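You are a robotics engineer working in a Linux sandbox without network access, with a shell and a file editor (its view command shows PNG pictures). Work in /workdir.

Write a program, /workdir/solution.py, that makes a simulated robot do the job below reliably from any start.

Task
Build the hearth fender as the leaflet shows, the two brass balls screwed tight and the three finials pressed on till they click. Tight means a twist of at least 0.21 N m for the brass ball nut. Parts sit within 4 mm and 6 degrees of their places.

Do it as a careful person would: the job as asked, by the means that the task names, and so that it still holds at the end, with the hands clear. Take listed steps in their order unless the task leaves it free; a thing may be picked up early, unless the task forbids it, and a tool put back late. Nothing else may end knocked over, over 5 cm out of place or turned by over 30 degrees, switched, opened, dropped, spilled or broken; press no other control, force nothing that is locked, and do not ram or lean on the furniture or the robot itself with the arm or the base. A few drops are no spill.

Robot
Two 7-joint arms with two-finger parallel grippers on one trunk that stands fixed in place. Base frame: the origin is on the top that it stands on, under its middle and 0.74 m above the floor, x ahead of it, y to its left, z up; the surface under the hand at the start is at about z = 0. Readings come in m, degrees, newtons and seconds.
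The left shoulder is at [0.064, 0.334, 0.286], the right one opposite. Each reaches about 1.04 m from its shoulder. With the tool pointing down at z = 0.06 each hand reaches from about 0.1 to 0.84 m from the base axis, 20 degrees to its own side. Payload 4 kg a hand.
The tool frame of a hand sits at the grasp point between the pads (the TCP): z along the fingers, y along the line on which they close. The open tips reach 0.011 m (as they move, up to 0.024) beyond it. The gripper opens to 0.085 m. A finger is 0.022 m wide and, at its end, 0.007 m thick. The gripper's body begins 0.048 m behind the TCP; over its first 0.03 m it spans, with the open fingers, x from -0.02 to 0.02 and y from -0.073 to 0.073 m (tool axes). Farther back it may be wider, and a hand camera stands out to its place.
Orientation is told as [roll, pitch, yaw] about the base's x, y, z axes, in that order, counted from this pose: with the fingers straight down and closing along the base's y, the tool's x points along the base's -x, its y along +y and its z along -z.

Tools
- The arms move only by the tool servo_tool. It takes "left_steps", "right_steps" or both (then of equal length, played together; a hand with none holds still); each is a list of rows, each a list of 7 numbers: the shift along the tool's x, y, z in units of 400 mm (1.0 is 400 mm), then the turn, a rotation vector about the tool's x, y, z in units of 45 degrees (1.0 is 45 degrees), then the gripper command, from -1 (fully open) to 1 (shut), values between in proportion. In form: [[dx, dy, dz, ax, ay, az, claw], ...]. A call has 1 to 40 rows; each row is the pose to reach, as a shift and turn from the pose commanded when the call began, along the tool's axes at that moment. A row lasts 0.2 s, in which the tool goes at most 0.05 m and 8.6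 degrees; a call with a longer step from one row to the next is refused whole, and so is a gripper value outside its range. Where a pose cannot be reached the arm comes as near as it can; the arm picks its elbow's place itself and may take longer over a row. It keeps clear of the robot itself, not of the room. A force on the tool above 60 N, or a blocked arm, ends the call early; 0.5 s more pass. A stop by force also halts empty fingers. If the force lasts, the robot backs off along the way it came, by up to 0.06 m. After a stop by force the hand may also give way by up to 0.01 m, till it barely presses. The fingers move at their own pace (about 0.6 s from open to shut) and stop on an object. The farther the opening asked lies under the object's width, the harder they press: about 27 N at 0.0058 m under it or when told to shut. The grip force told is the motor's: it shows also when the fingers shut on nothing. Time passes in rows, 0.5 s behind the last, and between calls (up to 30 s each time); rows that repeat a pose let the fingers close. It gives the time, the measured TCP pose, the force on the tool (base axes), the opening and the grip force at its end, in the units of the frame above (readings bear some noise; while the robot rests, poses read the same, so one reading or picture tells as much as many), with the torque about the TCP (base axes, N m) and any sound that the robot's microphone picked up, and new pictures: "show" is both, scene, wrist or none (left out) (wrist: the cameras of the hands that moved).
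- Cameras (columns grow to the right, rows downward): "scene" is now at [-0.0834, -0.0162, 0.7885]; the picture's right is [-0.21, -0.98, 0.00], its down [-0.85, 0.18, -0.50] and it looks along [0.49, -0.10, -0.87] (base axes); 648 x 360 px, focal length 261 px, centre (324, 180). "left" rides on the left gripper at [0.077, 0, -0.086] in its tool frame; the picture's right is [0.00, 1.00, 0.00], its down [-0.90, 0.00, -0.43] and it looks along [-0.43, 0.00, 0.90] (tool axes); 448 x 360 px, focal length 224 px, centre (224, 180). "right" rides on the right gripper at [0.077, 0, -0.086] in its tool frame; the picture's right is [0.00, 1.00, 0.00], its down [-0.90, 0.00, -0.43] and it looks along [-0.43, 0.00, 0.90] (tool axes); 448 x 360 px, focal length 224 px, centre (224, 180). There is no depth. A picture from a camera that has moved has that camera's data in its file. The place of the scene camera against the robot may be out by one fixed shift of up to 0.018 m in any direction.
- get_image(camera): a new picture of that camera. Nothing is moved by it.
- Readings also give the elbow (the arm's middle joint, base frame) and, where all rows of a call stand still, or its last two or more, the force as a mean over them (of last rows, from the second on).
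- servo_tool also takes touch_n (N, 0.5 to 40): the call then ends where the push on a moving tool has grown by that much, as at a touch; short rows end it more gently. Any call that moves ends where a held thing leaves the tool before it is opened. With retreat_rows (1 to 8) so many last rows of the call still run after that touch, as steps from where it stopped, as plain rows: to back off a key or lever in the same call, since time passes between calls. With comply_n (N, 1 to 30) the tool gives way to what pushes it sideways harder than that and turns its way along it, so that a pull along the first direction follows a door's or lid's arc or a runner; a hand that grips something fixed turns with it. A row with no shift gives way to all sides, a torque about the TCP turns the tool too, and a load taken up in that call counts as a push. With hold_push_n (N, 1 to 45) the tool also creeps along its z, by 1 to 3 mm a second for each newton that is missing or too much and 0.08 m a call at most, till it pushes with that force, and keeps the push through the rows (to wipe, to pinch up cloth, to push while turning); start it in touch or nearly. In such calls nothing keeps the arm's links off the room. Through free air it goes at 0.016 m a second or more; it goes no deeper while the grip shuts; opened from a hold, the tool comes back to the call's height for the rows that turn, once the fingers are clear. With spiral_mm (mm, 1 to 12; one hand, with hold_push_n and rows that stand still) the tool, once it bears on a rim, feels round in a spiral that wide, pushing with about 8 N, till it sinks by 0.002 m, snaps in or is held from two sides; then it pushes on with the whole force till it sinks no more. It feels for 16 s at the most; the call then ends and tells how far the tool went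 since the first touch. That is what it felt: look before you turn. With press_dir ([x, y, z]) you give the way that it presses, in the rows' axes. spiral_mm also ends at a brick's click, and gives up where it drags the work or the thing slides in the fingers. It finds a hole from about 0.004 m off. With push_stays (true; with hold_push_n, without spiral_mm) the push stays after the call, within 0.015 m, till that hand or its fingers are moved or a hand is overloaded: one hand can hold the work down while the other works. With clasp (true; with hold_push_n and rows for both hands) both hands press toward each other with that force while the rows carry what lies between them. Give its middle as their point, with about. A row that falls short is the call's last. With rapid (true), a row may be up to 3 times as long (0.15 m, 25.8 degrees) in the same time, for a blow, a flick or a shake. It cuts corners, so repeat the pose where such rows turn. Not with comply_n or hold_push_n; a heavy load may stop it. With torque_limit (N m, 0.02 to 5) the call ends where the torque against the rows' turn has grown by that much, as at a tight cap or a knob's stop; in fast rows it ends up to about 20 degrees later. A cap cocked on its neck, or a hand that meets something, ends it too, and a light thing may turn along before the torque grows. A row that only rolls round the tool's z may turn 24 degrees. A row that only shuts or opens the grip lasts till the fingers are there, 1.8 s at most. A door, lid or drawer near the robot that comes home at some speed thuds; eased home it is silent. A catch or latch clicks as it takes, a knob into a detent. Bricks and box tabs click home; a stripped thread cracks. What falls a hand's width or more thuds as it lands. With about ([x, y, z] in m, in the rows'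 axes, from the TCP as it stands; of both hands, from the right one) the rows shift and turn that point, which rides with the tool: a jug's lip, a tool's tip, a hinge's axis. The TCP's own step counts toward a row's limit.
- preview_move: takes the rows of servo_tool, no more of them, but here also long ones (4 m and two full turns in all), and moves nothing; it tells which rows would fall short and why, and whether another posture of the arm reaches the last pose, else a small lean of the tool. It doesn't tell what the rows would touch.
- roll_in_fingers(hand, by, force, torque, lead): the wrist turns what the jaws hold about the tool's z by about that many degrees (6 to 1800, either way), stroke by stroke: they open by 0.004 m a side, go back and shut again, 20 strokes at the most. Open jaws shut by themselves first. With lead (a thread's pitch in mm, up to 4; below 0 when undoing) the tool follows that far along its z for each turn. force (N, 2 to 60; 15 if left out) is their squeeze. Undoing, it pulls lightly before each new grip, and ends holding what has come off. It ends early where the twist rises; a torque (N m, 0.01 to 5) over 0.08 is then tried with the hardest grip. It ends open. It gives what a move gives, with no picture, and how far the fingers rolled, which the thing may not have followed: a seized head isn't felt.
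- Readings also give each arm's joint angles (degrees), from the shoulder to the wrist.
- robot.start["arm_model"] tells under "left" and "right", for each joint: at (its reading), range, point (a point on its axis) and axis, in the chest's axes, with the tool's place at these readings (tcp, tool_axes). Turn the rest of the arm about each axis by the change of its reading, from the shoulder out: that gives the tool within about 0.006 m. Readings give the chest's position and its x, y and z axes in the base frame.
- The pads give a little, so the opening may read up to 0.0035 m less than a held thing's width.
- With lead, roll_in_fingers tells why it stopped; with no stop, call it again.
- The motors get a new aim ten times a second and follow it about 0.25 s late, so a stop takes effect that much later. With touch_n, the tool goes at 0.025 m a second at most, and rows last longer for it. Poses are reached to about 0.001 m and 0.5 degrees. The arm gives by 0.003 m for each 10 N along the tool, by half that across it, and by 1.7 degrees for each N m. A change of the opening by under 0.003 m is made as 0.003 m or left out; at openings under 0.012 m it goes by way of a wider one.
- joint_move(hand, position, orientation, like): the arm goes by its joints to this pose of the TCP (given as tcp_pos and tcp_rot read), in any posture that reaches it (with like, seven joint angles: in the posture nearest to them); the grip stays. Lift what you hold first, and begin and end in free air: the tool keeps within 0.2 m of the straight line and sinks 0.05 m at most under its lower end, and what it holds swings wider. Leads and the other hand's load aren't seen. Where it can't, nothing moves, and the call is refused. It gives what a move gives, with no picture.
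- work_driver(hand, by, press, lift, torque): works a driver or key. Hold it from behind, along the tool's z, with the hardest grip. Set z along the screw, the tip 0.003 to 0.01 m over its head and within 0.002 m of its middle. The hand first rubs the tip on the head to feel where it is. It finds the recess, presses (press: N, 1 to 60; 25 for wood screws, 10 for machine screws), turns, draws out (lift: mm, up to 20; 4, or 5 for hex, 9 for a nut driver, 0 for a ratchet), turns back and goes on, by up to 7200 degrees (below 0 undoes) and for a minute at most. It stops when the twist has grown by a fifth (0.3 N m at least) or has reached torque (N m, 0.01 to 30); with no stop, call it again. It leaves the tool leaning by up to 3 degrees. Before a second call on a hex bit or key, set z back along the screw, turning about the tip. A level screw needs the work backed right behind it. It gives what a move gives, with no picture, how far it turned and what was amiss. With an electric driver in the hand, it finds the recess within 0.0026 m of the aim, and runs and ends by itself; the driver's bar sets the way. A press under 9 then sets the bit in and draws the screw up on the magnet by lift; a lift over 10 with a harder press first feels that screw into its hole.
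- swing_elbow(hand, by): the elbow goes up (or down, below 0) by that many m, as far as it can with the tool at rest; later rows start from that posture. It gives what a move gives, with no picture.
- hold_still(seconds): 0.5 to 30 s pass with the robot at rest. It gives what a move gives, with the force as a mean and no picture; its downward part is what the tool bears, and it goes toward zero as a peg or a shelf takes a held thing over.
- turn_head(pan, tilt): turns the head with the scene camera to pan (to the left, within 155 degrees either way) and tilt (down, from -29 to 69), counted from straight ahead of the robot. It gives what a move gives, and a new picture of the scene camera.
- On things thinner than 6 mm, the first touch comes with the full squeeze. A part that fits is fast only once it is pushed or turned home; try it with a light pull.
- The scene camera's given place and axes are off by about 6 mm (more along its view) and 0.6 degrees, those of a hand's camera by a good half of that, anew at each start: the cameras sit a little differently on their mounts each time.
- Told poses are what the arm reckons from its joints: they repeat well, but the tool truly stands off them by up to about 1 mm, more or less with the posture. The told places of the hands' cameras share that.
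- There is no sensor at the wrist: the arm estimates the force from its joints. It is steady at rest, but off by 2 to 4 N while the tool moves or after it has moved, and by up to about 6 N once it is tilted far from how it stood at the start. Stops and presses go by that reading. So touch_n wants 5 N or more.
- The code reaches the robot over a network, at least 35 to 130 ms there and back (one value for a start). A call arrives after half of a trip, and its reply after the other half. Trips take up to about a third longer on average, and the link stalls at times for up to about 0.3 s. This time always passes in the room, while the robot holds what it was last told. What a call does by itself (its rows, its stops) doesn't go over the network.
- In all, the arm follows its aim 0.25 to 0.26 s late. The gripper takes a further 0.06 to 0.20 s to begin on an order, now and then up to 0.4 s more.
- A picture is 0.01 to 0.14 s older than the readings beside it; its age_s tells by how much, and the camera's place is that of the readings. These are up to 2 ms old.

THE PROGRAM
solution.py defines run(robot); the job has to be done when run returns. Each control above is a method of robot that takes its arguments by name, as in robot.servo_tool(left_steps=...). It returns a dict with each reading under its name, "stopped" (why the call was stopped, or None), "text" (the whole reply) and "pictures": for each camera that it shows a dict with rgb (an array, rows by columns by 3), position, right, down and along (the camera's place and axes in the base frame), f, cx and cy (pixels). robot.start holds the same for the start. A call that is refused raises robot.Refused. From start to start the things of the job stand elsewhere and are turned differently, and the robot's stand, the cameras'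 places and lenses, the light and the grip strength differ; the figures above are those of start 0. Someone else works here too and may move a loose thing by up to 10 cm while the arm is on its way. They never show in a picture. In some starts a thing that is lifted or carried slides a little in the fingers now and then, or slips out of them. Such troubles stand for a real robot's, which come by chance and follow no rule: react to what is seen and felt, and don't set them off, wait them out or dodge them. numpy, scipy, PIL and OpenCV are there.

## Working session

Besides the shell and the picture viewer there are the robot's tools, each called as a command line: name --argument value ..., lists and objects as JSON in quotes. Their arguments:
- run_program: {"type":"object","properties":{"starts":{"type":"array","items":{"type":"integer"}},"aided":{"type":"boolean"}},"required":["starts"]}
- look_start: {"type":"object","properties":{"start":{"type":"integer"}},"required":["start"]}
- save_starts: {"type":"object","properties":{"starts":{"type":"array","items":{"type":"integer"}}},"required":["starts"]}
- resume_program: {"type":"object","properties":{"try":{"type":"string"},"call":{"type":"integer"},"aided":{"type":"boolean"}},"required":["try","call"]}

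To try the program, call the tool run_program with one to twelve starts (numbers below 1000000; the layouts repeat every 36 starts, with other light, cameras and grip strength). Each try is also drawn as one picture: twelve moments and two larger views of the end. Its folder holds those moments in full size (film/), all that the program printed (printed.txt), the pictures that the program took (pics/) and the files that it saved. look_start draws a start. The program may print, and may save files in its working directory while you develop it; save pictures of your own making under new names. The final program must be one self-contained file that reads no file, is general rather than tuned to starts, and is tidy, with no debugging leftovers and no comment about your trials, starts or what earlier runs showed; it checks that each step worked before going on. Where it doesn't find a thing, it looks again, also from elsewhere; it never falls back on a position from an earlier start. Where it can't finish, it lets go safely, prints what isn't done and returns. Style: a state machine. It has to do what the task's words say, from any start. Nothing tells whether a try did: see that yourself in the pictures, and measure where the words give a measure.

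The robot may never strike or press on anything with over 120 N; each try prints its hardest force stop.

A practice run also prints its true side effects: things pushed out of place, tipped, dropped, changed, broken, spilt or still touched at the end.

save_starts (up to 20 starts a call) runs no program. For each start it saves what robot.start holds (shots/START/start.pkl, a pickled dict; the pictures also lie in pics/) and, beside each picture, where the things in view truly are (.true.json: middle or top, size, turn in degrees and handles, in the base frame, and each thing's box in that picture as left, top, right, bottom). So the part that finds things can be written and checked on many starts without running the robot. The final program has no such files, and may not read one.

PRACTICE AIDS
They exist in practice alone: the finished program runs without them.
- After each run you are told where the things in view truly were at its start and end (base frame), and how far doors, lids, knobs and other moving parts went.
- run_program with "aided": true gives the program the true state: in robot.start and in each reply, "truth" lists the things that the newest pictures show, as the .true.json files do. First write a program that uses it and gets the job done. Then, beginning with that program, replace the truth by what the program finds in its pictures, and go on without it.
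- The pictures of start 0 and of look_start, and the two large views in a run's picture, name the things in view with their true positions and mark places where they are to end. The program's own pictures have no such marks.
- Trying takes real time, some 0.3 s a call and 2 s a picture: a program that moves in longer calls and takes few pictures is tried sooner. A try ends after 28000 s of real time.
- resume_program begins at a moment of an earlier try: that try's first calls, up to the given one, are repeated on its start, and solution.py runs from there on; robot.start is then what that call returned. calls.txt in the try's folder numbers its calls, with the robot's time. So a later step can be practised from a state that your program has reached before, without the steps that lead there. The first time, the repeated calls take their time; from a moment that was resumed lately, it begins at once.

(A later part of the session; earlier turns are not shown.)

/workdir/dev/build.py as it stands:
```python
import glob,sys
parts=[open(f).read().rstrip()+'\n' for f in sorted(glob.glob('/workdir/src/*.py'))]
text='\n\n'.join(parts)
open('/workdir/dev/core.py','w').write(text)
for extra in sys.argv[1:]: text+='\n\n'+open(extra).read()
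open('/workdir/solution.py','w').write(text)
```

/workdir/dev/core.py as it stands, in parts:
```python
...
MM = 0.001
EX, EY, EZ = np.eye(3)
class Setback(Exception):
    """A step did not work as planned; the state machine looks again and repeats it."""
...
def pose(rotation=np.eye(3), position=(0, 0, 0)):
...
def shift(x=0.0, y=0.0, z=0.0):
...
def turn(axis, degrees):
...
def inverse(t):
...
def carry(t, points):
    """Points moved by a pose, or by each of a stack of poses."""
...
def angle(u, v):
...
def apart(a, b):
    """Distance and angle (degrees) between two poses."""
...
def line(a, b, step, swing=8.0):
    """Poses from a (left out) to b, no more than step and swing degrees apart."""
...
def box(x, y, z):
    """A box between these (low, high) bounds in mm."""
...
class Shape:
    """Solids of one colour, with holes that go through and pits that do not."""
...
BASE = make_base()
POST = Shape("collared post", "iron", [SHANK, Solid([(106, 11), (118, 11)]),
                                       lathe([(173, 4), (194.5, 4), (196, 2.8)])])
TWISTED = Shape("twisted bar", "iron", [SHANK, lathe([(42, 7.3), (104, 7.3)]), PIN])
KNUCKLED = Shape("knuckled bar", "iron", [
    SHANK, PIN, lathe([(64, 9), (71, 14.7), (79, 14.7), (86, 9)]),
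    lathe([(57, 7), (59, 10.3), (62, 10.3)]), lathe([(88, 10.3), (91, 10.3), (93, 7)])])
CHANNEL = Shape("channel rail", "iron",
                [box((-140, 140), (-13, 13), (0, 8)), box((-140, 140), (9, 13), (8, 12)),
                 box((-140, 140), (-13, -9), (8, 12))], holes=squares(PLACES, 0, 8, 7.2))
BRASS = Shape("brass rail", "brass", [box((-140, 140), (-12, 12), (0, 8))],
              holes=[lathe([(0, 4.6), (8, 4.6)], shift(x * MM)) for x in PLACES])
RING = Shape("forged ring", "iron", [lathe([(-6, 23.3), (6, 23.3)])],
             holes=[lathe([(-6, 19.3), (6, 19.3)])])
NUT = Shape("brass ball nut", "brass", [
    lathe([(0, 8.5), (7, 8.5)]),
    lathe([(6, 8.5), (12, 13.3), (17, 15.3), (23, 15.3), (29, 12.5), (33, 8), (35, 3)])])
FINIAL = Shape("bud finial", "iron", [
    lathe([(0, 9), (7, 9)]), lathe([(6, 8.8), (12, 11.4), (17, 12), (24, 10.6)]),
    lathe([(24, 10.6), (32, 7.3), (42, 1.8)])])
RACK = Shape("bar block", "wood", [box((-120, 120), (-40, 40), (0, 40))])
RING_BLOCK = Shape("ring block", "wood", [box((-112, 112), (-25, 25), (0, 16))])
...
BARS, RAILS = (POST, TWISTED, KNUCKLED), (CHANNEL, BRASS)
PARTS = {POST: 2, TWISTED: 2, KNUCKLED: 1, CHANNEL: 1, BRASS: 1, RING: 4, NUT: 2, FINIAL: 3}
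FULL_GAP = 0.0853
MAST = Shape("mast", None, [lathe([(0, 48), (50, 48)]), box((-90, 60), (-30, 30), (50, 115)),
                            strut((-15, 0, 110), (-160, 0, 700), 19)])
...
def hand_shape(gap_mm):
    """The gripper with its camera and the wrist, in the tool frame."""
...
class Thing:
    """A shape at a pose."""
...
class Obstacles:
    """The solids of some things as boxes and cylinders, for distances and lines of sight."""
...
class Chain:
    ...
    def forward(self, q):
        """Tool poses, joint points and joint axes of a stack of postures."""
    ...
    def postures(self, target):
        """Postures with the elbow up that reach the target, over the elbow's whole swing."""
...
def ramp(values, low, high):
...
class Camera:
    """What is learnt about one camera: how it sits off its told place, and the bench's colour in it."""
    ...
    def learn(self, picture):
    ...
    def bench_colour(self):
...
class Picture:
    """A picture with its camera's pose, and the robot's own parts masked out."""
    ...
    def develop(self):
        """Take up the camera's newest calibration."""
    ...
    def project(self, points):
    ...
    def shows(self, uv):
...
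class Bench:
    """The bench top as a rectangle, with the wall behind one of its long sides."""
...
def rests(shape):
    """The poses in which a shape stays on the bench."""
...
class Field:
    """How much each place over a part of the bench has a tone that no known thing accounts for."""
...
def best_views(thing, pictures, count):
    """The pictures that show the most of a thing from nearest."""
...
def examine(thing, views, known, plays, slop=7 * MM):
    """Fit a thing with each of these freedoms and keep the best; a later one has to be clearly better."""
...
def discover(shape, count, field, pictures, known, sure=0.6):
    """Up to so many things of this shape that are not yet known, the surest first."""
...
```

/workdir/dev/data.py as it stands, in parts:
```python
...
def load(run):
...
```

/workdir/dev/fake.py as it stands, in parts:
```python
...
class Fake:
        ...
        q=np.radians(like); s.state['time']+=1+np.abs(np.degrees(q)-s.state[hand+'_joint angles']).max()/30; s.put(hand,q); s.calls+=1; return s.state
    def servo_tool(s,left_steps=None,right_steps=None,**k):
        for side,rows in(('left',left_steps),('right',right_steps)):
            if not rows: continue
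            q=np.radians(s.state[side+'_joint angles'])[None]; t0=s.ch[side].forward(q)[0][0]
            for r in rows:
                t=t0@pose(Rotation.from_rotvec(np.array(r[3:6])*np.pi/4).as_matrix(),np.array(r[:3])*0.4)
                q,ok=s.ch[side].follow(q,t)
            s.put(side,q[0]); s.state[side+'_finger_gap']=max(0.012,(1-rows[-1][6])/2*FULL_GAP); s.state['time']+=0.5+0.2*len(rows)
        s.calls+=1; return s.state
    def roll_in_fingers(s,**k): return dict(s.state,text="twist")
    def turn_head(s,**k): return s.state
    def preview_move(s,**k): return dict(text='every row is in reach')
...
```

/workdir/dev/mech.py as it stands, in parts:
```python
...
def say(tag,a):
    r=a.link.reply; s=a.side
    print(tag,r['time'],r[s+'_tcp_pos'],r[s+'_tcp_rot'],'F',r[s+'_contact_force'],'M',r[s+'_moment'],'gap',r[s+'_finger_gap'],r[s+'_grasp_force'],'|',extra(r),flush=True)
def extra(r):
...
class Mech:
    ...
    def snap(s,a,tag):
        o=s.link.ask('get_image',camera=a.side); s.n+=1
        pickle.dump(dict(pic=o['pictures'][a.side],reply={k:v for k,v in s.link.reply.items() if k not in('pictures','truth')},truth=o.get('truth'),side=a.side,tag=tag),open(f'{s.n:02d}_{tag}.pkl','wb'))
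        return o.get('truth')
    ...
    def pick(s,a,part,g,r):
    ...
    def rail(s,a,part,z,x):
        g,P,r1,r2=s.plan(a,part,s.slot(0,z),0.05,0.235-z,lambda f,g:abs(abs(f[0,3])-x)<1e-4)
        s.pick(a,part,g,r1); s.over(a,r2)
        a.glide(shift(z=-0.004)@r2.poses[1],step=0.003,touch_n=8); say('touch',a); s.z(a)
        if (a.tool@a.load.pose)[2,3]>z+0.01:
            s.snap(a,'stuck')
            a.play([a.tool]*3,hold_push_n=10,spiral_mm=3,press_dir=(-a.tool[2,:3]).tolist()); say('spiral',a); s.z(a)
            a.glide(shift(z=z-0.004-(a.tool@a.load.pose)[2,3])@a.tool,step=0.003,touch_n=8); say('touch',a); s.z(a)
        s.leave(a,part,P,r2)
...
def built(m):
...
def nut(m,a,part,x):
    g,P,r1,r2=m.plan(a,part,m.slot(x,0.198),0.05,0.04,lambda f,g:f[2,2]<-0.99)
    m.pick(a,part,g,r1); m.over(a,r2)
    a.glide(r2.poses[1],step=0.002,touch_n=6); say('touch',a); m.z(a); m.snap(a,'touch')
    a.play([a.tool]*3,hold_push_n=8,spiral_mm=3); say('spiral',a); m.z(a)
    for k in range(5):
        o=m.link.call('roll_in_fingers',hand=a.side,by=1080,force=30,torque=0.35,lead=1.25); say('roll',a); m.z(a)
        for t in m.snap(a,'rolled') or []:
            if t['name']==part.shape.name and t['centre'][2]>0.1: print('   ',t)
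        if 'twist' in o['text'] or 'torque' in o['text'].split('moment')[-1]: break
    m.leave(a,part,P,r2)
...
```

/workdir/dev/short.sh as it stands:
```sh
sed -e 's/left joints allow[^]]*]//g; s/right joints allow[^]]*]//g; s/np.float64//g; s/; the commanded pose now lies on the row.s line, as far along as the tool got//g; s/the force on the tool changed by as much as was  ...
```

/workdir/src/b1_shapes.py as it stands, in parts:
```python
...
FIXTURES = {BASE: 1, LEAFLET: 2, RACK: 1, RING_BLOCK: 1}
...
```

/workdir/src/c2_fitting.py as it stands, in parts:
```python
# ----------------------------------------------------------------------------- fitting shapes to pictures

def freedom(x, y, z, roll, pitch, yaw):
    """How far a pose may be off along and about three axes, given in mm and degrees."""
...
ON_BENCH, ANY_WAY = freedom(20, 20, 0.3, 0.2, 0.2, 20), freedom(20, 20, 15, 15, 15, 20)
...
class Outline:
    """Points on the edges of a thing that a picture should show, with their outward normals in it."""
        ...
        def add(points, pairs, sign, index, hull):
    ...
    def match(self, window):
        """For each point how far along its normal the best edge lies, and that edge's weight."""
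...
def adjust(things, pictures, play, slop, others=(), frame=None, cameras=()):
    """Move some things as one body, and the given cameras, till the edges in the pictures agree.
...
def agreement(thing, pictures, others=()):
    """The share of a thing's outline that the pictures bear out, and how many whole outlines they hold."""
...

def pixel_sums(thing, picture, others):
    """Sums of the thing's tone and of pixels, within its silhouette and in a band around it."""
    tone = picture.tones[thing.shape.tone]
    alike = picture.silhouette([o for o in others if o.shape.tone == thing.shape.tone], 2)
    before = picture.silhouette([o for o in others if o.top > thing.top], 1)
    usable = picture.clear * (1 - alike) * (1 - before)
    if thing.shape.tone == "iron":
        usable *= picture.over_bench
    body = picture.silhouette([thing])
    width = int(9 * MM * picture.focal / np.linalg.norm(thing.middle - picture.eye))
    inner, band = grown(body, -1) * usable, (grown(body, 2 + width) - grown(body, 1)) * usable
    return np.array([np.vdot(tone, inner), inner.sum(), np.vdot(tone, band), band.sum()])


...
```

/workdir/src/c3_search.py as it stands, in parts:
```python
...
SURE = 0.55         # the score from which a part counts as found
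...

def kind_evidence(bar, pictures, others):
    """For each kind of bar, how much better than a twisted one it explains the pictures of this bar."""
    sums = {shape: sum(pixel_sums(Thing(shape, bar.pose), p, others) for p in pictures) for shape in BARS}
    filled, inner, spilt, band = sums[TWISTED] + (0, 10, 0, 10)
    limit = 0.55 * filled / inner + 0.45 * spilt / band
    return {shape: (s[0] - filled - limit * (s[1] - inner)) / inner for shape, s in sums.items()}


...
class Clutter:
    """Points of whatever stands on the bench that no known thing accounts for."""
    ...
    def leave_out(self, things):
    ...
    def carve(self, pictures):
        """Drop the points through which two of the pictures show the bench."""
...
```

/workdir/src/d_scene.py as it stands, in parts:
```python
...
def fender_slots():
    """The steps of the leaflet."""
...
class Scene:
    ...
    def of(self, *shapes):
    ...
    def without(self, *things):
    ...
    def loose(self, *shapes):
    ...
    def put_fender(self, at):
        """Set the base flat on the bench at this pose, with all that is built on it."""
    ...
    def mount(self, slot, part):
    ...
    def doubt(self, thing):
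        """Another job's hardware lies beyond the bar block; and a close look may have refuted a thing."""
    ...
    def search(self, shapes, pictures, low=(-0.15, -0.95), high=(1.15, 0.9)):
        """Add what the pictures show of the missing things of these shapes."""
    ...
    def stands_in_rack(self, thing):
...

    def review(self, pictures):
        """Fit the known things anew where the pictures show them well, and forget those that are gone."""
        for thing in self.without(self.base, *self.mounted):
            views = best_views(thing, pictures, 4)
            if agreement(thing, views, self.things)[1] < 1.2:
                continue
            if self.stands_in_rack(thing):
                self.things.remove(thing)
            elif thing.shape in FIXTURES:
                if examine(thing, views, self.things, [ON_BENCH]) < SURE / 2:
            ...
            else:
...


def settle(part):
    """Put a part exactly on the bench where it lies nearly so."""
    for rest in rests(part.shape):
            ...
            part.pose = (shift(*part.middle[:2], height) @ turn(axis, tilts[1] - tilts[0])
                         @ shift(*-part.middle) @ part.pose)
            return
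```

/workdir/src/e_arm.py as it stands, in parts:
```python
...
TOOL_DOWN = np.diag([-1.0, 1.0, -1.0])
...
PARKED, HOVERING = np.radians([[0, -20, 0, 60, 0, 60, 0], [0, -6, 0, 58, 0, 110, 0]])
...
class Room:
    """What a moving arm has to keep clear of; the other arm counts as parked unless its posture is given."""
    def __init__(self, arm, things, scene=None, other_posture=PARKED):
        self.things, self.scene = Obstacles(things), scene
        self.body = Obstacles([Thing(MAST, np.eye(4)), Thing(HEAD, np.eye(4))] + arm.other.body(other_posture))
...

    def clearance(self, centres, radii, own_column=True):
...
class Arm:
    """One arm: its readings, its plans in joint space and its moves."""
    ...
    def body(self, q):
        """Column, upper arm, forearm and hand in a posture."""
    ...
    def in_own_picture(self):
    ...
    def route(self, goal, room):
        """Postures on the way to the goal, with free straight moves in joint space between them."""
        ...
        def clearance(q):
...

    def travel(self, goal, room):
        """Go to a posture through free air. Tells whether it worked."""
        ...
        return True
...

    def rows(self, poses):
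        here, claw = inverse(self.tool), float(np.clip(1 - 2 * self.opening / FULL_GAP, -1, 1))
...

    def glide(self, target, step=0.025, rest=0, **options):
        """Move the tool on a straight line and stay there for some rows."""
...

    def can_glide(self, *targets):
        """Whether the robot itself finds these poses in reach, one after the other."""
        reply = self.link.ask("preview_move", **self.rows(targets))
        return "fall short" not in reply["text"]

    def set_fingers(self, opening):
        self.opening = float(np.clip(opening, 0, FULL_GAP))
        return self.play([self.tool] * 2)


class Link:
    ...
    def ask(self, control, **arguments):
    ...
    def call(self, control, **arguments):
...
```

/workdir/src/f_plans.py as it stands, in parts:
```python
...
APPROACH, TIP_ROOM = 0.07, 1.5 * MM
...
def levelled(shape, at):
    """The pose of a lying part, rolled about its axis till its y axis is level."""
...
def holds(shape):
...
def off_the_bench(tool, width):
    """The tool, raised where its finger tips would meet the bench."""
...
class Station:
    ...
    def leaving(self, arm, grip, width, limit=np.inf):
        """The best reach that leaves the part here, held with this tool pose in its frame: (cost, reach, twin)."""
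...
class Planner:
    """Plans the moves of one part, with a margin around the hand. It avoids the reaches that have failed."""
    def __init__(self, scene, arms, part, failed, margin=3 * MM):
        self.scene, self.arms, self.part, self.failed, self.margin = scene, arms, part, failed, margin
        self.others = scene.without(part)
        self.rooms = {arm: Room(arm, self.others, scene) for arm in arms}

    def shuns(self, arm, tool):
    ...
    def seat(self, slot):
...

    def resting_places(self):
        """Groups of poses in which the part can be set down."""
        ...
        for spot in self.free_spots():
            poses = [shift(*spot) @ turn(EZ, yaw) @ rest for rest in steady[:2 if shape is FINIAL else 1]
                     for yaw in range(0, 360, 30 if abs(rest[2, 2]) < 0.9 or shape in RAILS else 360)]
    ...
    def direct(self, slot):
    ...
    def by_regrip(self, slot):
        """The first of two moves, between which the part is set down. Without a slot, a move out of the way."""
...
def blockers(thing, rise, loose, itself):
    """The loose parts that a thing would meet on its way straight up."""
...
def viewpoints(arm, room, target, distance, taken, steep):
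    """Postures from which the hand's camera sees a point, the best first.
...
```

```bash
cd /workdir; python3 - <<'E'
p='src/e_arm.py'; s=open(p).read()
a=s.index('    def travel(self'); b=s.index('    def rows(self')
s=s[:a]+'''    def travel(self, postures, room):
        """Go to one of these postures through free air. Tells whether there was a way."""
        for goal in postures[:8]:
            way = self.route(goal, room)
            if way is not None and all(self.jump(q) for q in way):
                return True
        return False

    def jump(self, goal):
        """Move by the joints, in legs short enough for the robot to take the straight way."""
        start = self.q
        legs = int(np.abs(goal - start)[:6].max() / np.radians(75)) + 1
        for q in np.linspace(start, goal, legs + 1)[1:] if np.abs(goal - start).max() > 0.005 else ():
            tool = self.chain.forward(q[None])[0][0]
            angles = Rotation.from_matrix(tool[:3, :3] @ TOOL_DOWN).as_euler("xyz", degrees=True)
            try:
                reply = self.link.call("joint_move", hand=self.side, position=tool[:3, 3].tolist(),
                                       orientation=angles.tolist(), like=np.degrees(q).tolist())
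            except self.link.refused:
                return False
            if reply["stopped"]:
                raise Setback(f"the {self.side} arm was stopped on its way: {reply['stopped']}")
            if apart(self.tool, tool)[0] > 0.01:
                return False
        return True

'''+s[b:]
a=s.index('    def glide(self'); b=s.index('    def can_glide')
s=s[:a]+'''    def glide(self, target, step=0.02, rest=0, **options):
        """Move the tool on a straight line and stay there for some rows. Tells whether nothing stopped it."""
        poses = line(self.tool, target, step) + [target] * rest
        return not any(self.play(poses[k:k + 40], **options)["stopped"] for k in range(0, len(poses), 40))

    def press(self, force, rows=5, **options):
        """Push straight down with a force."""
        self.play([self.tool] * rows, hold_push_n=force, press_dir=(-self.tool[2, :3]).tolist(), **options)

'''+s[b:]
s=s.replace('''        self.opening = float(np.clip(opening, 0, FULL_GAP))
        return self.play([self.tool] * 2)
''','''        self.opening = float(np.clip(opening, 0, FULL_GAP))
        if abs(self.gap - self.opening) > 2 * MM:
            self.play([self.tool] * 2)
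''')
open(p,'w').write(s)
p='src/c2_fitting.py'; s=open(p).read()
s=s.replace('''def pixel_sums(''','''def support(things, picture, others=()):
    """How well edges in a picture lie under the things' edges, from 0 to 1; and on how many points that rests."""
    outlines = [Outline(t, picture, Obstacles([o for o in (*things, *others) if o is not t])) for t in things]
    matches = [outline.match(1.1) for outline in outlines if len(outline.points)]
    worth = np.concatenate([np.zeros(0)] + [ramp(weight, 0, 0.08) / (1 + miss ** 2) for miss, weight in matches])
    return worth.sum() / (len(worth) + 10), len(worth)


def pixel_sums(''')
open(p,'w').write(s)
p='src/f_plans.py'; s=open(p).read()
s=s.replace('''        self.others = scene.without(part)
''','''        self.others = scene.without(part)
        part.pose = levelled(part.shape, part.pose)
''')
open(p,'w').write(s)
E
cat > src/g_sight.py <<'E'
# ----------------------------------------------------------------------------- looking

SKYLINE = Thing(Shape("all that may stand on the bench", None, [box((-1000, 1500), (-1500, 1500), (0, 265))]), np.eye(4))
SURVEY_HEIGHT, NEAR = 0.44, 0.25
IN_HAND = {"flat": freedom(3, 0.4, 3, 0.4, 4, 0.5), "round": freedom(2, 0.4, 2, 2, 4, 2)}


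class Sight:
    """Takes the cameras where they are needed, and keeps the scene up to date by their pictures."""

    def __init__(self, link, arms):
        self.link, self.arms, self.scene = link, arms, None
        self.out, self.sweeps = set(arms), 0

    def park(self, arm, things=None):
        if arm in self.out:
            room = Room(arm, self.scene.things if things is None else things, self.scene, arm.other.q)
            if not arm.travel([PARKED], room):
                raise Setback(f"the {arm.side} arm finds no way up")
            self.out.discard(arm)

    def go(self, arm, postures, things):
        """Move one arm, with the other one parked. Tells whether there was a way."""
        self.park(arm.other, things)
        self.out.add(arm)
        return arm.travel(postures, Room(arm, things, self.scene))

    def picture(self, arm, hidden=()):
        data = self.link.ask("get_image", camera=arm.side)["pictures"][arm.side]
        robot = arm.in_own_picture() + arm.other.body(arm.other.q) + [Thing(MAST, np.eye(4))]
        return Picture(data, arm.camera, robot + list(hidden), self.scene.bench)

    def find_bench(self):
        camera, pictures = Camera(), []
        robot = [Thing(MAST, np.eye(4))] + [part for arm in self.arms for part in arm.body(arm.q)]
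        for pan in (-35, 25):
            pictures.append(Picture(self.link.call("turn_head", pan=pan, tilt=58)["pictures"]["scene"], camera, robot))
            camera.learn(pictures[-1])
        self.scene = Scene(Bench(pictures))

    def views(self, arms, target, count, distance=NEAR, high=False, taken=()):
        """Pictures of a point from different sides, or from above all things; the arm that is out goes first."""
        things, pictures = [SKYLINE] if high else self.scene.things, []
        for _ in range(count):
            poses = [picture.pose for picture in (*taken, *pictures)]
            options = [(cost + 2 * (arm not in self.out), k, arm, q) for arm in arms for k, (cost, q) in enumerate(
                viewpoints(arm, Room(arm, things, self.scene), target, distance, poses, high))]
            for _, _, arm, q in sorted(options, key=lambda option: option[0])[:6]:
                if arm.load is None:
                    arm.set_fingers(FULL_GAP)
                if self.go(arm, [q], things):
                    pictures.append(self.picture(arm, [arm.held] if arm.load else []))
                    break
        return pictures

    def sweep(self):
        """Pictures of all of the bench that is in reach; each sweep takes them from other places."""
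        bench, pictures = self.scene.bench, []
        offset = 0.618 * self.sweeps % 1
        rows = np.linspace(bench.low[1] + 0.2, bench.high[1] - 0.2, 3) + 0.1 * ((offset + 0.5) % 1 - 0.5)
        columns = np.arange(bench.low[0] + 0.15 - 0.12 * offset, bench.high[0] - 0.05, 0.25)
        points = [np.array([u, v]) @ bench.axes for k, u in enumerate(columns) for v in rows[::(-1) ** k]]
        points = [p for p in points if p[0] > -0.02 and np.hypot(p[0] - 0.1, p[1] * 1.15) < 0.93]
        self.sweeps += 1
        for arm in sorted(self.arms, key=lambda arm: arm not in self.out):
            for point in (p for p in points if (p[1] > 0) == (arm.side == "left")):
                for picture in self.views([arm], point, 1, SURVEY_HEIGHT, high=True):
                    arm.camera.learn(picture)
                    pictures.append(picture)
        return pictures

    def calibrate(self, pictures, near):
        """Learn how the hands' cameras sit, from views of the base."""
        base, chosen = self.scene.base, []
        for arm in sorted(self.arms, key=lambda arm: arm not in self.out):
            views = best_views(base, [p for p in pictures if p.camera is arm.camera], 4)
            views = [p for p in views if p.shows(p.project(carry(base.pose, BASE.vertices))).mean() > 0.7]
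            fresh = (self.views([arm], base.middle, 4) if near
                     else self.views([arm], base.middle, 2 - len(views), SURVEY_HEIGHT, True, views))
            for picture in fresh:
                arm.camera.learn(picture)
            pictures += fresh
            chosen += views + fresh
        adjust([base], chosen, ON_BENCH, (5 if near else 12) * MM, self.scene.without(base),
               cameras=[arm.camera for arm in self.arms])
        for picture in pictures:
            picture.develop()
        self.scene.put_fender(base.pose)

    def survey(self):
        """Look over the whole bench, and closer at all that is in doubt."""
        scene, pictures = self.scene, self.sweep()
        first = not scene.of(BASE)
        if first:
            scene.search([BASE], pictures)
            if not scene.of(BASE):
                return
            self.calibrate(pictures, near=False)
        else:
            self.find_fender(pictures)
            scene.review(pictures)
        scene.search([*FIXTURES, *PARTS], pictures)
        scene.clutter = Clutter(pictures, scene.things)
        if first:
            self.calibrate(pictures, near=True)
        for rack in scene.of(RACK) if scene.loose(*BARS) or any(map(scene.missing, BARS)) else ():
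            pictures += self.views(self.arms, rack.middle + 0.08 * EZ, 2, 0.3)
        inspected = []
        for _ in range(3):
            fresh = [part for part in scene.loose() if part not in inspected and scene.in_doubt(part)]
            if inspected and not fresh:
                break
            for part in fresh:
                pictures += self.views(self.arms, part.middle, 3 if part.shape in BARS else 2)
            scene.review(pictures)
            scene.search(PARTS, pictures)
            inspected += fresh + [scene.base]
        scene.clutter = Clutter(pictures, scene.things)

    def look_around(self, place):
        """Bring the scene up to date around a place."""
        scene = self.scene
        place = place * (1, 1, 0)
        pictures = self.views(self.arms, place + 0.02 * EZ, 3, 0.33)
        if pictures:
            self.find_fender(pictures)
            scene.review(pictures)
            scene.search([RACK, RING_BLOCK, *PARTS], pictures, place - 0.25, place + 0.25)
            scene.clutter.carve(pictures)
            scene.clutter.leave_out(scene.things)

    def find_fender(self, pictures):
        """Follow the base if it has been moved."""
        scene = self.scene
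        base, before = scene.base, scene.base.pose
        views = best_views(base, pictures, 4)
        if agreement(base, views, scene.things)[1] < 0.7:
            return
        if examine(base, views, scene.things, [ON_BENCH]) < SURE:
            others = scene.without(base, *scene.mounted)
            field = Field("iron", pictures, others, scene.bench, base.middle - 0.2, base.middle + 0.2)
            found = max([base] + discover(BASE, 1, field, pictures, others, scene.doubt), key=lambda t: t.score)
            base.pose = found.pose if found.score > SURE / 2 else before
        scene.put_fender(base.pose @ turn(EZ, 180 * (base.pose[:3, 0] @ before[:3, 0] < 0)))

    def watch_load(self, arm, picture):
        """Fit the pose of the part in the fingers, which may have slid."""
        held, tool, results = arm.held, arm.tool, []
        start, play = held.pose, IN_HAND["round" if held.shape in (NUT, FINIAL) else "flat"]
        pinch = tool @ shift(z=0.012)
        for slide, swing in itertools.product((0, 7, 15), (0, 9, -9)):
            held.pose = shift(z=-slide * MM) @ pinch @ turn(EY, swing) @ inverse(pinch) @ start
            adjust([held], [picture], play, 2.5 * MM, self.scene.things, pinch)
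            worth = support([held], picture, self.scene.things)[0]
            results.append((worth - 0.08 * bool(results), -len(results), held.pose))
            if results[0][0] > 0.6:
                break
        held.score, _, held.pose = max(results)
        arm.load.pose = inverse(tool) @ held.pose
        return held.score

    def watch_fender(self, arm, picture, guides):
        """Fit the fender by the parts that guide the one in the fingers. Tells whether it is still there."""
        scene = self.scene
        start, others = guides[0].pose, scene.without(*guides) + [arm.held]
        base = scene.base.pose
        adjust(guides, [picture], freedom(3, 3, 0.3, 0.2, 0.2, 1.5), 3 * MM, others)
        worth, points = support(guides, picture, others)
        scene.put_fender(guides[0].pose @ inverse(start) @ base if worth > 0.35 else base)
        return worth > 0.3 or points < 60
E
cat > src/h_job.py <<'E'
# ----------------------------------------------------------------------------- the state machine

MOST_SETBACKS, MOST_STATES = 30, 600
HOME = {POST: 15, TWISTED: 15, KNUCKLED: 15, CHANNEL: 4, BRASS: 4, RING: 3.5, NUT: 10.5, FINIAL: 6}     # mm over the seat
PECKS = [(0, 0, 0), (0, 0, 0), (1, 0, 0), (-1, 0, 0), (0, 1, 0), (0, -1, 0), (0, 0, 0.5), (0, 0, -0.5)]  # mm, mm, degrees
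TWIST, PITCH_MM = 0.4, 1.25


class Job:
    """Each state does one thing, checks it, and returns the state that comes next."""

    def __init__(self, robot):
        self.link = Link(robot)
        left, right = self.arms = Arm(self.link, "left"), Arm(self.link, "right")
        left.other, right.other = right, left
        self.sight = Sight(self.link, self.arms)
        self.move = self.put = self.twin = None
        self.failed = []            # reaches that did not work: (arm, tool pose)
        self.fruitless = 0          # surveys since the last part went in
        self.trouble = None         # where to look after a setback

    @property
    def scene(self):
        return self.sight.scene

    def run(self):
        state, setbacks = self.begin, 0
        for _ in range(MOST_STATES):
            try:
                state = state()
            except (Setback, self.link.refused) as setback:
                print(f"Setback: {setback}")
                setbacks += 1
                state = self.recover if self.scene and self.scene.of(BASE) else self.begin
            if state is None or setbacks > MOST_SETBACKS:
                break
        self.finish()

    # ---- finding things and choosing a move

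    def begin(self):
        for arm in self.arms:
            self.sight.park(arm, [SKYLINE])
        self.sight.find_bench()
        return self.survey

    def survey(self):
        self.fruitless += 1
        if self.fruitless > 4:
            return None
        self.failed.clear()
        self.sight.survey()
        if not self.scene.of(BASE):
            return self.survey
        x, y, _ = self.scene.base.middle
        self.link.call("turn_head", pan=float(np.degrees(np.arctan2(y, x + 0.1))), tilt=60)
        return self.choose

    def choose(self):
        """Find the next move of the leaflet's first unfinished step."""
        scene = self.scene
        open_slots = [slot for slot in scene.slots if slot.part is None]
        if not open_slots:
            return self.inspect
        slots = [slot for slot in open_slots if slot.step == open_slots[0].step]
        if any(slot.part for slot in scene.slots if slot.step > slots[0].step):
            return None
        if scene.loose(slots[0].shape):
            for margin in (3 * MM, 0.5 * MM):
                self.move = next(self.moves(slots, margin), None)
                if self.move:
                    return self.approach
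        return self.survey

    def moves(self, slots, margin):
        """Moves that bring the job on: straight into a slot, to a better grip, or clearing the way."""
        scene = self.scene

        def planner(part):
            return Planner(scene, self.arms, part, self.failed, margin)

        def out_of_the_way(parts):
            return filter(None, (planner(part).by_regrip(None) for part in parts if not scene.stands_in_rack(part)))

        for slot in slots:
            yield from out_of_the_way(blockers(Thing(slot.shape, scene.seat(slot)), slot.rise, scene.loose(), None))
            planners = [planner(part) for part in scene.loose(slot.shape)]
            free = [p for p in planners if not blockers(p.part, 0.05, scene.loose(), p.part)]
            yield from sorted(filter(None, (p.direct(slot) for p in free)), key=lambda move: move.cost)
            yield from filter(None, (p.by_regrip(slot) for p in free))
        for part in scene.loose(*(slot.shape for slot in slots)):
            outline = Obstacles([part])
            gaps = {other: outline.clearance(carry(other.pose[None], other.shape.spheres[:, :3]),
                                             other.shape.spheres[:, 3])[0]
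                    for other in scene.loose() if other is not part}
            yield from out_of_the_way(sorted((other for other in gaps if gaps[other] < 0.035), key=gaps.get))

    # ---- taking a part

    def approach(self):
        """Go before the part, and see from there whether it still lies as planned."""
        scene, move = self.scene, self.move
        arm, part, planned = move.arm, move.part, move.part.pose
        self.trouble = part.middle
        arm.set_fingers(move.pick.opening)
        if not (self.sight.go(arm, move.pick.postures, scene.things) and arm.glide(move.pick.poses[0], rest=1)
                and arm.can_glide(*move.pick.poses[1:])):
            self.failed.append((arm, move.pick.poses[1]))
            return self.choose
        picture = self.sight.picture(arm)
        play = freedom(4, 4, 0.3, 0.4, 0.4, 2) if scene.stands_in_rack(part) else ON_BENCH
        examine(part, [picture], scene.things, [play], 4 * MM)
        if support([part], picture, scene.things)[0] < 0.35:
            part.pose = planned
            raise Setback(f"the {part.shape.name} is not where it was")
        moved = np.linalg.norm(part.middle - carry(planned, part.shape.middle))
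        return self.choose if moved > 4 * MM or apart(part.pose, planned)[1] > 7 else self.grip

    def grip(self):
        move = self.move
        arm, part, width = move.arm, move.part, move.hold.width
        tool = off_the_bench(part.pose @ move.grip, width)
        arm.glide(tool @ shift(z=-0.045))
        arm.glide(tool, 0.005, rest=1, touch_n=10)
        if apart(arm.tool, tool)[0] > 3 * MM:
            self.failed.append((arm, tool))
            raise Setback(f"the fingers met something at the {part.shape.name}")
        if apart(arm.tool, tool)[0] > 0.7 * MM:
            arm.glide(tool, rest=1)
        offset = (inverse(arm.tool) @ tool)[:3, 3] * (1, 0, 1)
        arm.set_fingers(0)
        if not -4 * MM < arm.gap - width < 6 * MM:
            raise Setback(f"the fingers did not shut on the {part.shape.name}")
        arm.load = Thing(part.shape, shift(*offset) @ inverse(tool) @ part.pose)
        self.scene.things.remove(part)
        return self.lift

    def lift(self):
        move, arm = self.move, self.move.arm
        rise = move.pick.poses[2][2, 3] - move.pick.poses[1][2, 3]
        came_free = arm.glide(shift(z=rise) @ arm.tool, 0.005, rest=1, touch_n=18)
        self.check_grip()
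        if not came_free:
            raise Setback(f"the {move.part.shape.name} does not come free")
        self.sight.watch_load(arm, self.sight.picture(arm))
        return self.bring

    def check_grip(self):
        arm = self.move.arm
        if arm.gap < self.move.hold.width - 5 * MM:
            raise Setback(f"the {arm.load.shape.name} has slipped out")

    # ---- putting it in its place

    def bring(self):
        """Take the part over its goal, planning for the way in which it really sits in the fingers."""
        move, arm = self.move, self.move.arm
        for margin in (3 * MM, 0.5 * MM):
            planner = Planner(self.scene, [arm], arm.held, self.failed, margin)
            station = planner.seat(move.slot) if move.slot else planner.station(move.goal, False)
            found = station.leaving(arm, inverse(arm.load.pose), move.hold.width, 8)
            if found:
                break
        else:
            return self.put_aside
        _, self.put, self.twin = found
        move.goal = station.pose
        arrived = self.sight.go(arm, self.put.postures, self.scene.things) and arm.glide(self.put.poses[0], rest=1)
        self.check_grip()
        if not (arrived and arm.can_glide(*self.put.poses[1:])):
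            self.failed.append((arm, self.put.poses[1]))
            return self.bring
        self.trouble = move.goal[:3, 3]
        return self.align if move.slot else self.set_down

    def put_aside(self):
        """Choose a free place on the bench for the part in the fingers."""
        move, arm = self.move, self.move.arm
        planner = Planner(self.scene, [arm], arm.held, self.failed, MM)
        for at in itertools.chain.from_iterable(planner.resting_places(any_way=True)):
            if planner.station(at, False).leaving(arm, inverse(arm.load.pose), move.hold.width, 8):
                move.goal, move.slot = at, None
                return self.bring
        return None

    def over(self, height, peck=(0, 0, 0)):
        """The tool pose that holds the part so high over its goal."""
        move = self.move
        goal = self.scene.seat(move.slot) if move.slot else move.goal
        aside = self.scene.base.pose[:3, :2] @ peck[:2] * MM
        nudged = shift(*goal[:3, 3] + aside + height * EZ) @ turn(EZ, peck[2]) @ pose(goal[:3, :3])
        return nudged @ self.twin @ inverse(move.arm.load.pose)

    def height(self):
        """How far the part is over its goal."""
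        return self.move.arm.tool[2, 3] - self.over(0)[2, 3]

    def look_down(self):
        """Fit the part in the fingers and the fender under it in one picture. Tells whether the plan still holds."""
        scene, arm, planned = self.scene, self.move.arm, self.over(0)
        picture = self.sight.picture(arm)
        self.sight.watch_load(arm, picture)
        guides = [scene.base] if self.move.slot.shape in BARS else scene.mounted
        if not self.sight.watch_fender(arm, picture, guides):
            self.sight.find_fender(self.sight.views([arm], scene.base.middle, 3, 0.36))
            return False
        return np.less(apart(planned, self.over(0)), (0.01, 8)).all()

    def align(self):
        slot, arm = self.move.slot, self.move.arm
        if not self.look_down():
            return self.bring
        if slot.rise - slot.entry > 0.05:
            arm.glide(self.over(slot.rise))
            came_down = arm.glide(self.over(slot.entry + 0.012), rest=1, touch_n=10)
            self.check_grip()
            if not (came_down and self.look_down()):
                return self.withdraw
        return self.insert

    def insert(self):
        """Lower the part till it touches; where it stays high, feel for the way in, or try a little aside."""
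        slot, arm = self.move.slot, self.move.arm
        home = HOME[slot.shape] * MM
        for attempt, peck in enumerate(PECKS if slot.shape in RAILS else PECKS[:3]):
            if attempt:
                arm.glide(shift(z=slot.entry + 0.012 - self.height()) @ arm.tool, 0.005, rest=1, touch_n=25)
                self.check_grip()
                if not self.look_down():
                    return self.withdraw
            arm.glide(self.over(self.height(), peck))
            if arm.glide(self.over(slot.entry + 3 * MM, peck), 0.004, rest=1, touch_n=8):
                arm.glide(self.over(slot.entry + MM, peck), touch_n=8)
                arm.glide(self.over(-6 * MM, peck), 0.003, touch_n=8)
            if home < self.height() < slot.entry - 4 * MM:
                arm.press(14)
            if self.height() > home and slot.shape not in (*RAILS, RING):
                arm.press(10, 3, spiral_mm=4)
            self.check_grip()
            if self.height() < home:
                return {NUT: self.screw, FINIAL: self.click}.get(slot.shape, self.release)
        raise Setback(f"the {slot.shape.name} does not go in")

    def withdraw(self):
        arm = self.move.arm
        arm.glide(shift(z=self.move.slot.rise - self.height()) @ arm.tool, touch_n=25)
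        self.check_grip()
        return self.bring

    def screw(self):
        """Turn the nut down till the twist rises."""
        arm = self.move.arm
        for _ in range(6):
            reply = self.link.call("roll_in_fingers", hand=arm.side, by=1080, force=30, torque=TWIST, lead=PITCH_MM)
            if "torque asked" in reply["text"] or self.height() < -4 * MM:
                break
        if "torque asked" not in reply["text"] or self.height() > 3 * MM:
            arm.set_fingers(0)
            raise Setback("the nut does not come tight on the rail")
        return self.release

    def click(self):
        """Press the finial on, harder and harder till it clicks."""
        self.link.sounds = ""
        for force in (18, 26, 34, 42):
            self.move.arm.press(force, 6)
            if "snap" in self.link.sounds or "click" in self.link.sounds:
                return self.release
        raise Setback("the finial does not click")

    def set_down(self):
        arm = self.move.arm
        planned = self.over(0)
        self.sight.watch_load(arm, self.sight.picture(arm))
        if not np.less(apart(planned, self.over(0)), (0.01, 8)).all():
            return self.bring
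        arm.glide(self.over(self.height()))
        arm.glide(self.over(-0.5 * MM), 0.004, rest=1, touch_n=7)
        self.check_grip()
        return self.release

    def release(self):
        scene, move, arm = self.scene, self.move, self.move.arm
        move.part.pose = move.goal @ self.twin
        arm.set_fingers(max(self.put.opening, arm.gap))
        arm.load = None
        if move.slot:
            scene.mount(move.slot, move.part)
        else:
            scene.things.append(move.part)
        if not arm.glide(arm.tool @ shift(z=-APPROACH), 0.01, rest=1, touch_n=15):
            raise Setback("the hand does not come clear")
        return self.verify

    def verify(self):
        """See that the part has stayed where it was let go."""
        scene, move = self.scene, self.move
        part, picture = move.part, self.sight.picture(move.arm)
        if not move.slot:
            if examine(part, [picture], scene.things, [ON_BENCH]) < SURE:
                self.sight.look_around(part.middle)
        elif scene.sits(move.slot, [picture]) or self.sight.check_fender([move.slot]):
            print(f"Step {move.slot.step}: a {part.shape.name} is in place")
            self.fruitless = 0
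            self.failed.clear()
        else:
            raise Setback(f"the {part.shape.name} does not sit in its place")
        return self.choose

    def inspect(self):
        return None if self.sight.check_fender(self.scene.slots) else self.choose

    # ---- when things go wrong

    def recover(self):
        """Get the hand clear, set aside what it still holds, and look at the place of the trouble."""
        for arm in self.sight.out:
            if arm.load and arm.gap > self.move.hold.width - 5 * MM:
                rise = self.move.slot.rise - self.height() if self.move.slot and self.twin is not None else 0.03
                if arm.glide(shift(z=max(rise, 0.01)) @ arm.tool, 0.005, touch_n=25):
                    return self.put_aside
            if arm.load:
                self.trouble, arm.load = arm.tool[:3, 3], None
            arm.set_fingers(arm.gap + 0.01)
            arm.glide(arm.tool @ shift(z=-0.06 * (arm.tool[2, 3] < 0.3)), touch_n=15)
        if self.trouble is not None:
            self.sight.look_around(self.trouble)
        return self.choose

    def finish(self):
        """Lay down what a hand still holds, take the arms away, and tell what is left undone."""
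        for arm in self.arms:
            try:
                if arm.load:
                    arm.glide(shift(z=-arm.tool[2, 3]) @ arm.tool, 0.005, touch_n=8)
                    arm.set_fingers(arm.gap + 0.012)
                    arm.load = None
                    arm.glide(arm.tool @ shift(z=-APPROACH), touch_n=15)
                self.sight.park(arm, None if self.scene else [SKYLINE])
            except (Setback, self.link.refused) as setback:
                print(f"Setback: {setback}")
        undone = [slot for slot in (self.scene.slots if self.scene else fender_slots()) if slot.part is None]
        print("Not done: " + ", ".join(f"{slot.shape.name} (step {slot.step})" for slot in undone) if undone
              else "The fender is built.")


def run(robot):
    Job(robot).run()
E
python3 - <<'E'
p='/workdir/src/d_scene.py'; s=open(p).read()
s=s.replace('''    def review(self, pictures):''','''    def in_doubt(self, part):
        """Whether a part is poorly seen, lies on something or lies among unknown things."""
        if self.stands_in_rack(part):
            return False
        spheres = part.shape.spheres
        crowded = self.clutter.clearance(carry(part.pose[None], spheres[:, :3]), spheres[:, 3])[0] < 0.02
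        return crowded or part.score < (0.6 if part.shape in RAILS else 0.85) or not settle(part)

    def sits(self, slot, pictures):
        """Whether the pictures show a slot's part in its place."""
        trial, others = Thing(slot.shape, self.seat(slot)), self.without(slot.part)
        adjust([trial], pictures, freedom(2, 2, 2, 3, 3, 4 if slot.shape is RING else 1), 2.5 * MM, others)
        worth, points = np.transpose([support([trial], picture, others) for picture in pictures])
        offset = np.linalg.norm(trial.middle - slot.part.middle)
        return (worth @ points > 0.35 * points.sum() + 10 and offset < 3.5 * MM
                and angle(trial.pose[:3, 2], slot.part.pose[:3, 2]) < (5 if slot.shape not in (NUT, FINIAL) else 10))

    def review(self, pictures):''')
s=s.replace('''    """Put a part exactly on the bench where it lies nearly so."""''','''    """Put a part exactly on the bench if it lies nearly so. Tells whether it does."""''')
s=s.replace('''@ shift(*-part.middle) @ part.pose)
            return
''','''@ shift(*-part.middle) @ part.pose)
            return True
    return False
''')
open(p,'w').write(s)
p='/workdir/src/g_sight.py'; s=open(p).read()
s=s.replace('''    def watch_load(self''','''    def check_fender(self, slots):
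        """Look at some slots from several sides, and give up the parts that do not sit in them."""
        scene = self.scene
        middle = np.mean([slot.part.middle for slot in slots], 0)
        pictures = self.views(self.arms, middle, 3, NEAR if len(slots) == 1 else 0.3)
        if not pictures:
            return True
        self.find_fender(pictures)
        astray = [slot for slot in slots if not scene.sits(slot, pictures)]
        for slot in astray:
            part, slot.part = slot.part, None
            if examine(part, pictures, scene.things, [ANY_WAY]) < SURE / 2:
                scene.things.remove(part)
        return not astray

    def watch_load(self''')
open(p,'w').write(s)
p='/workdir/src/f_plans.py'; s=open(p).read()
s=s.replace("def resting_places(self):","def resting_places(self, any_way=False):").replace("for rest in steady[:2 if shape is FINIAL else 1]","for rest in steady[:2 if shape is FINIAL or any_way else 1]")
open(p,'w').write(s)
E
cat > dev/rec.py <<'E'
"""Development wrapper: records every call, logs states and fits, saves overlays."""
import pickle,time,os,sys,traceback,gzip,json
import numpy as np, cv2
def wrap(G,robot,**opt):
    log=open('log.txt','w'); rec=open('rec.pkl','wb'); n=[0]; t0=time.time()
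    def L(*a): print(*a,file=log,flush=True)
    def r3(v,k=4): return np.round(np.asarray(v,float),k).tolist()
    pickle.dump(robot.start,rec)
    Link=G['Link']; ask=Link.ask; state={}
    def ask2(self,control,**k):
        n[0]+=1
        try: r=ask(self,control,**k)
        except self.refused as e:
            L('  #%d'%n[0],control,'REFUSED',str(e)[:200]); pickle.dump((control,k,str(e)),rec); raise
        pickle.dump((control,k,dict(r)),rec); rec.flush()
        if r.get('truth'): state['truth']=r['truth']
        side=k.get('hand') or k.get('camera') or ('left' if 'left_steps' in k else 'right')
        ex=' / '.join(l for l in r['text'].split('\n') if not l.startswith(('left','right','time','chest','head','picture')))
        ex=ex.replace('the force on the tool changed by as much as was asked','TOUCH').replace("; the commanded pose now lies on the row's line, as far along as the tool got",'')[:200]
        if control=='get_image': L('  #%d pic'%n[0],side)
        elif side+'_tcp_pos' in r and control!='turn_head':
            L('  #%d'%n[0],control[:5],side[0],'t%.0f'%r['time'],r[side+'_tcp_pos'],r[side+'_tcp_rot'],'F',r[side+'_contact_force'],'g',r[side+'_finger_gap'],{a:b for a,b in k.items() if a in('touch_n','hold_push_n','spiral_mm')} or '',ex)
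        elif 'fall short' in r['text']: L('  #%d'%n[0],control,ex)
        return r
    Link.ask=ask2
    Pic=G['Picture']; init=Pic.__init__
    def init2(self,*a,**k): init(self,*a,**k); self.n=n[0]
    Pic.__init__=init2
    os.makedirs('ov',exist_ok=True)
    def overlay(tag,p,things,others):
        im=cv2.resize(np.uint8(255*(p.rgb/255)**0.7),None,fx=2,fy=2,interpolation=cv2.INTER_CUBIC)
        for t in things:
            o=G['Outline'](t,p,G['Obstacles']([x for x in (*things,*others) if x is not t]))
            for (u,v),k in zip((p.project(G['carry'](t.pose,o.points))+0.5)*2-0.5,o.outer):
                cv2.circle(im,(int(u*4),int(v*4)),2,(255,0,0) if k else (0,255,0),-1,shift=2)
        cv2.imwrite('ov/%04d_%s.jpg'%(p.n,tag),im[:,:,::-1])
    def terr(t):
        c=[np.array(x['centre']) for x in state.get('truth',[]) if t.shape.name in x['name']]
        return '' if not c else 'err '+str(r3(min((t.middle-x for x in c),key=np.linalg.norm)*1000,1))
    def desc(t): return '%s %s z%s %.2f'%(t.shape.name,r3(t.middle,3),r3(t.pose[:3,2],2),t.score)
    def delta(a,b): d=G['inverse'](a)@b; return '%s %s'%(r3(d[:3,3]*1000,1),r3(np.degrees(G['rotvec'](d[:3,:3])),1))
    Job,Sight,Scene=G['Job'],G['Sight'],G['Scene']
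    def snapshot(job,name):
        s=job.scene
        if s and s.things:
            pickle.dump(dict(n=n[0],name=name,things=[(t.shape.name,t.pose,t.score) for t in s.things],slots=[s.things.index(x.part) if x.part else None for x in s.slots],
                clutter=np.float32(s.clutter.points),bench=(s.bench.axes,s.bench.low,s.bench.high,s.bench.wall),cams={a.side:(a.camera.error,a.camera.bench_colour()) for a in job.arms},out=[a.side for a in job.sight.out]),gzip.open('snap_%04d.pkl'%n[0],'wb',1))
    for name in 'begin survey choose approach grip lift bring put_aside align insert withdraw screw click set_down release verify inspect recover'.split():
        def make(name,f):
            def g(self):
                L('==',name,'cpu %.0f real %.0f'%(time.process_time(),time.time()-t0))
                if name=='choose':
                    snapshot(self,name)
                    if opt.get('stop') and opt['stop'](self): return None
                if name=='approach': planned=self.move.part.pose
                try: r=f(self)
                except G['Setback'] as e: L('!! SETBACK',e); raise
                finally:
                    if name=='approach' and 'pic' in state:
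                        t=self.move.part; p=state.pop('pic'); overlay('pre',p,[t],self.scene.things)
                        L('  pre',desc(t),'support',r3(G['support']([t],p,self.scene.things),2),'moved',delta(planned,t.pose),terr(t),r3(list(G['kind_evidence'](t,[p],self.scene.without(t,*self.scene.of(G['RACK']))).values()),2) if t.shape in G['BARS'] else '')
                if name in('survey','recover') and self.scene:
                    for t in self.scene.things: L('   ',desc(t))
                    L('    clutter',len(self.scene.clutter.points),'cams',[delta(np.eye(4),a.camera.error) for a in self.arms])
                if name=='choose' and r==self.approach:
                    m=self.move; L('  move',desc(m.part),m.arm.side,'to',('slot %d'%self.scene.slots.index(m.slot)) if m.slot else r3(m.goal[:3,3],3),'cost %.1f'%m.cost,'grip',r3(m.grip[:3,3],3),'lean %.0f'%G['angle'](m.pick.poses[1][:3,2],[0,0,-1]),'open',m.pick.opening)
                    state.pop('pic',None)
                if name=='bring' and self.put: L('  put lean %.0f cost %.1f'%(G['angle'](self.put.poses[1][:3,2],[0,0,-1]),self.put.cost))
                if name in('insert','click','screw') and self.move.arm.load: L('  height %.1f'%(self.height()*1000))
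                return r
            return g
        if hasattr(Job,name): setattr(Job,name,make(name,getattr(Job,name)))
    def patch(cls,name):
        def deco(g):
            f=getattr(cls,name); setattr(cls,name,lambda self,*a,**k:g(f,self,*a,**k))
        return deco
    @patch(Sight,'picture')
    def _(f,self,*a,**k): state['pic']=p=f(self,*a,**k); return p
    @patch(Sight,'watch_load')
    def _(f,self,arm,p):
        a=arm.load.pose; s=f(self,arm,p); h=arm.held; overlay('load',p,[h],self.scene.things)
        L('  load %.2f'%s,'mid',r3((G['carry'](arm.load.pose,h.shape.middle)-G['carry'](a,h.shape.middle))*1000,1),'rot',r3(np.degrees(G['rotvec'](arm.load.pose[:3,:3]@a[:3,:3].T)),1),terr(h)); return s
    @patch(Sight,'watch_fender')
    def _(f,self,arm,p,guides):
        a=self.scene.base.pose; s=f(self,arm,p,guides); others=self.scene.without(*guides)+[arm.held]; overlay('fender',p,guides+[arm.held],others)
        L('  fender',s,r3(G['support'](guides,p,others),2),delta(a,self.scene.base.pose),terr(self.scene.base)); return s
    @patch(Scene,'sits')
    def _(f,self,slot,pics):
        s=f(self,slot,pics); overlay('sits',pics[0],[slot.part],self.things)
        L('  sits',self.slots.index(slot),s,[r3(G['support']([slot.part],p,self.things),2) for p in pics],terr(slot.part)); return s
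    try: Job(robot).run()
    except Exception:
        L(traceback.format_exc()); print(traceback.format_exc()[-700:])
    import resource
    print('cpu %.0f real %.0f calls %d mem %d'%(time.process_time(),time.time()-t0,n[0],resource.getrusage(0).ru_maxrss/1024))
E
cat > dev/x_rec.py <<'E'
def run(robot):
    import sys; sys.path.insert(0,'/workdir/dev')
    import rec
    rec.wrap(globals(),robot)
E
python3 dev/build.py dev/x_rec.py; python3 -c "
import sys,time; sys.path.insert(0,'dev')
from core import *
for s in PARTS:
    t=time.time(); print(s.name,len(holds(s)),len(s.spheres),round(time.time()-t,2),[(round(h.frame[2,3]*1000),round(angle(h.frame[:3,2],-EZ))) for h in holds(s) if h.frame[0,2]>=0] if s in(KNUCKLED,POST,NUT,FINIAL) else '')
print(len(hand_shape(40).spheres))
"
```

```text
channel rail 35 169 0.01 
brass rail 35 95 0.01 
collared post 75 54 0.01 [(160, 110), (160, 90), (160, 75), (160, 65), (160, 55), (160, 45), (160, 35), (160, 25), (160, 15), (160, 0), (166, 110), (166, 90), (166, 75), (166, 65), (166, 55), (166, 45), (166, 35), (166, 25), (166, 15), (166, 0), (140, 110), (140, 90), (140, 75), (140, 65), (140, 55), (140, 45), (140, 35), (140, 25), (140, 15), (140, 0), (90, 110), (90, 90), (90, 75), (42, 110), (42, 90), (42, 75), (42, 65), (42, 55), (42, 45), (42, 35)]
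twisted bar 85 55 0.01 
knuckled bar 83 92 0.02 [(160, 110), (160, 90), (160, 75), (160, 65), (160, 55), (160, 45), (160, 35), (160, 25), (160, 15), (160, 0), (166, 110), (166, 90), (166, 75), (166, 65), (166, 55), (166, 45), (166, 35), (166, 25), (166, 15), (166, 0), (140, 110), (140, 90), (140, 75), (140, 65), (140, 55), (140, 45), (140, 35), (140, 25), (140, 15), (140, 0), (115, 110), (115, 90), (115, 75), (115, 65), (115, 55), (115, 45), (115, 35), (115, 25), (42, 110), (42, 90), (42, 75), (42, 65), (42, 55)]
brass ball nut 21 45 0.0 [(20, 135), (20, 115), (20, 90), (20, 75), (20, 65), (20, 55), (20, 45), (20, 35), (20, 25), (20, 15), (20, 0)]
forged ring 19 20 0.0 
bud finial 21 45 0.0 [(15, 135), (15, 115), (15, 90), (15, 75), (15, 65), (15, 55), (15, 45), (15, 35), (15, 25), (15, 15), (15, 0)]
280
```

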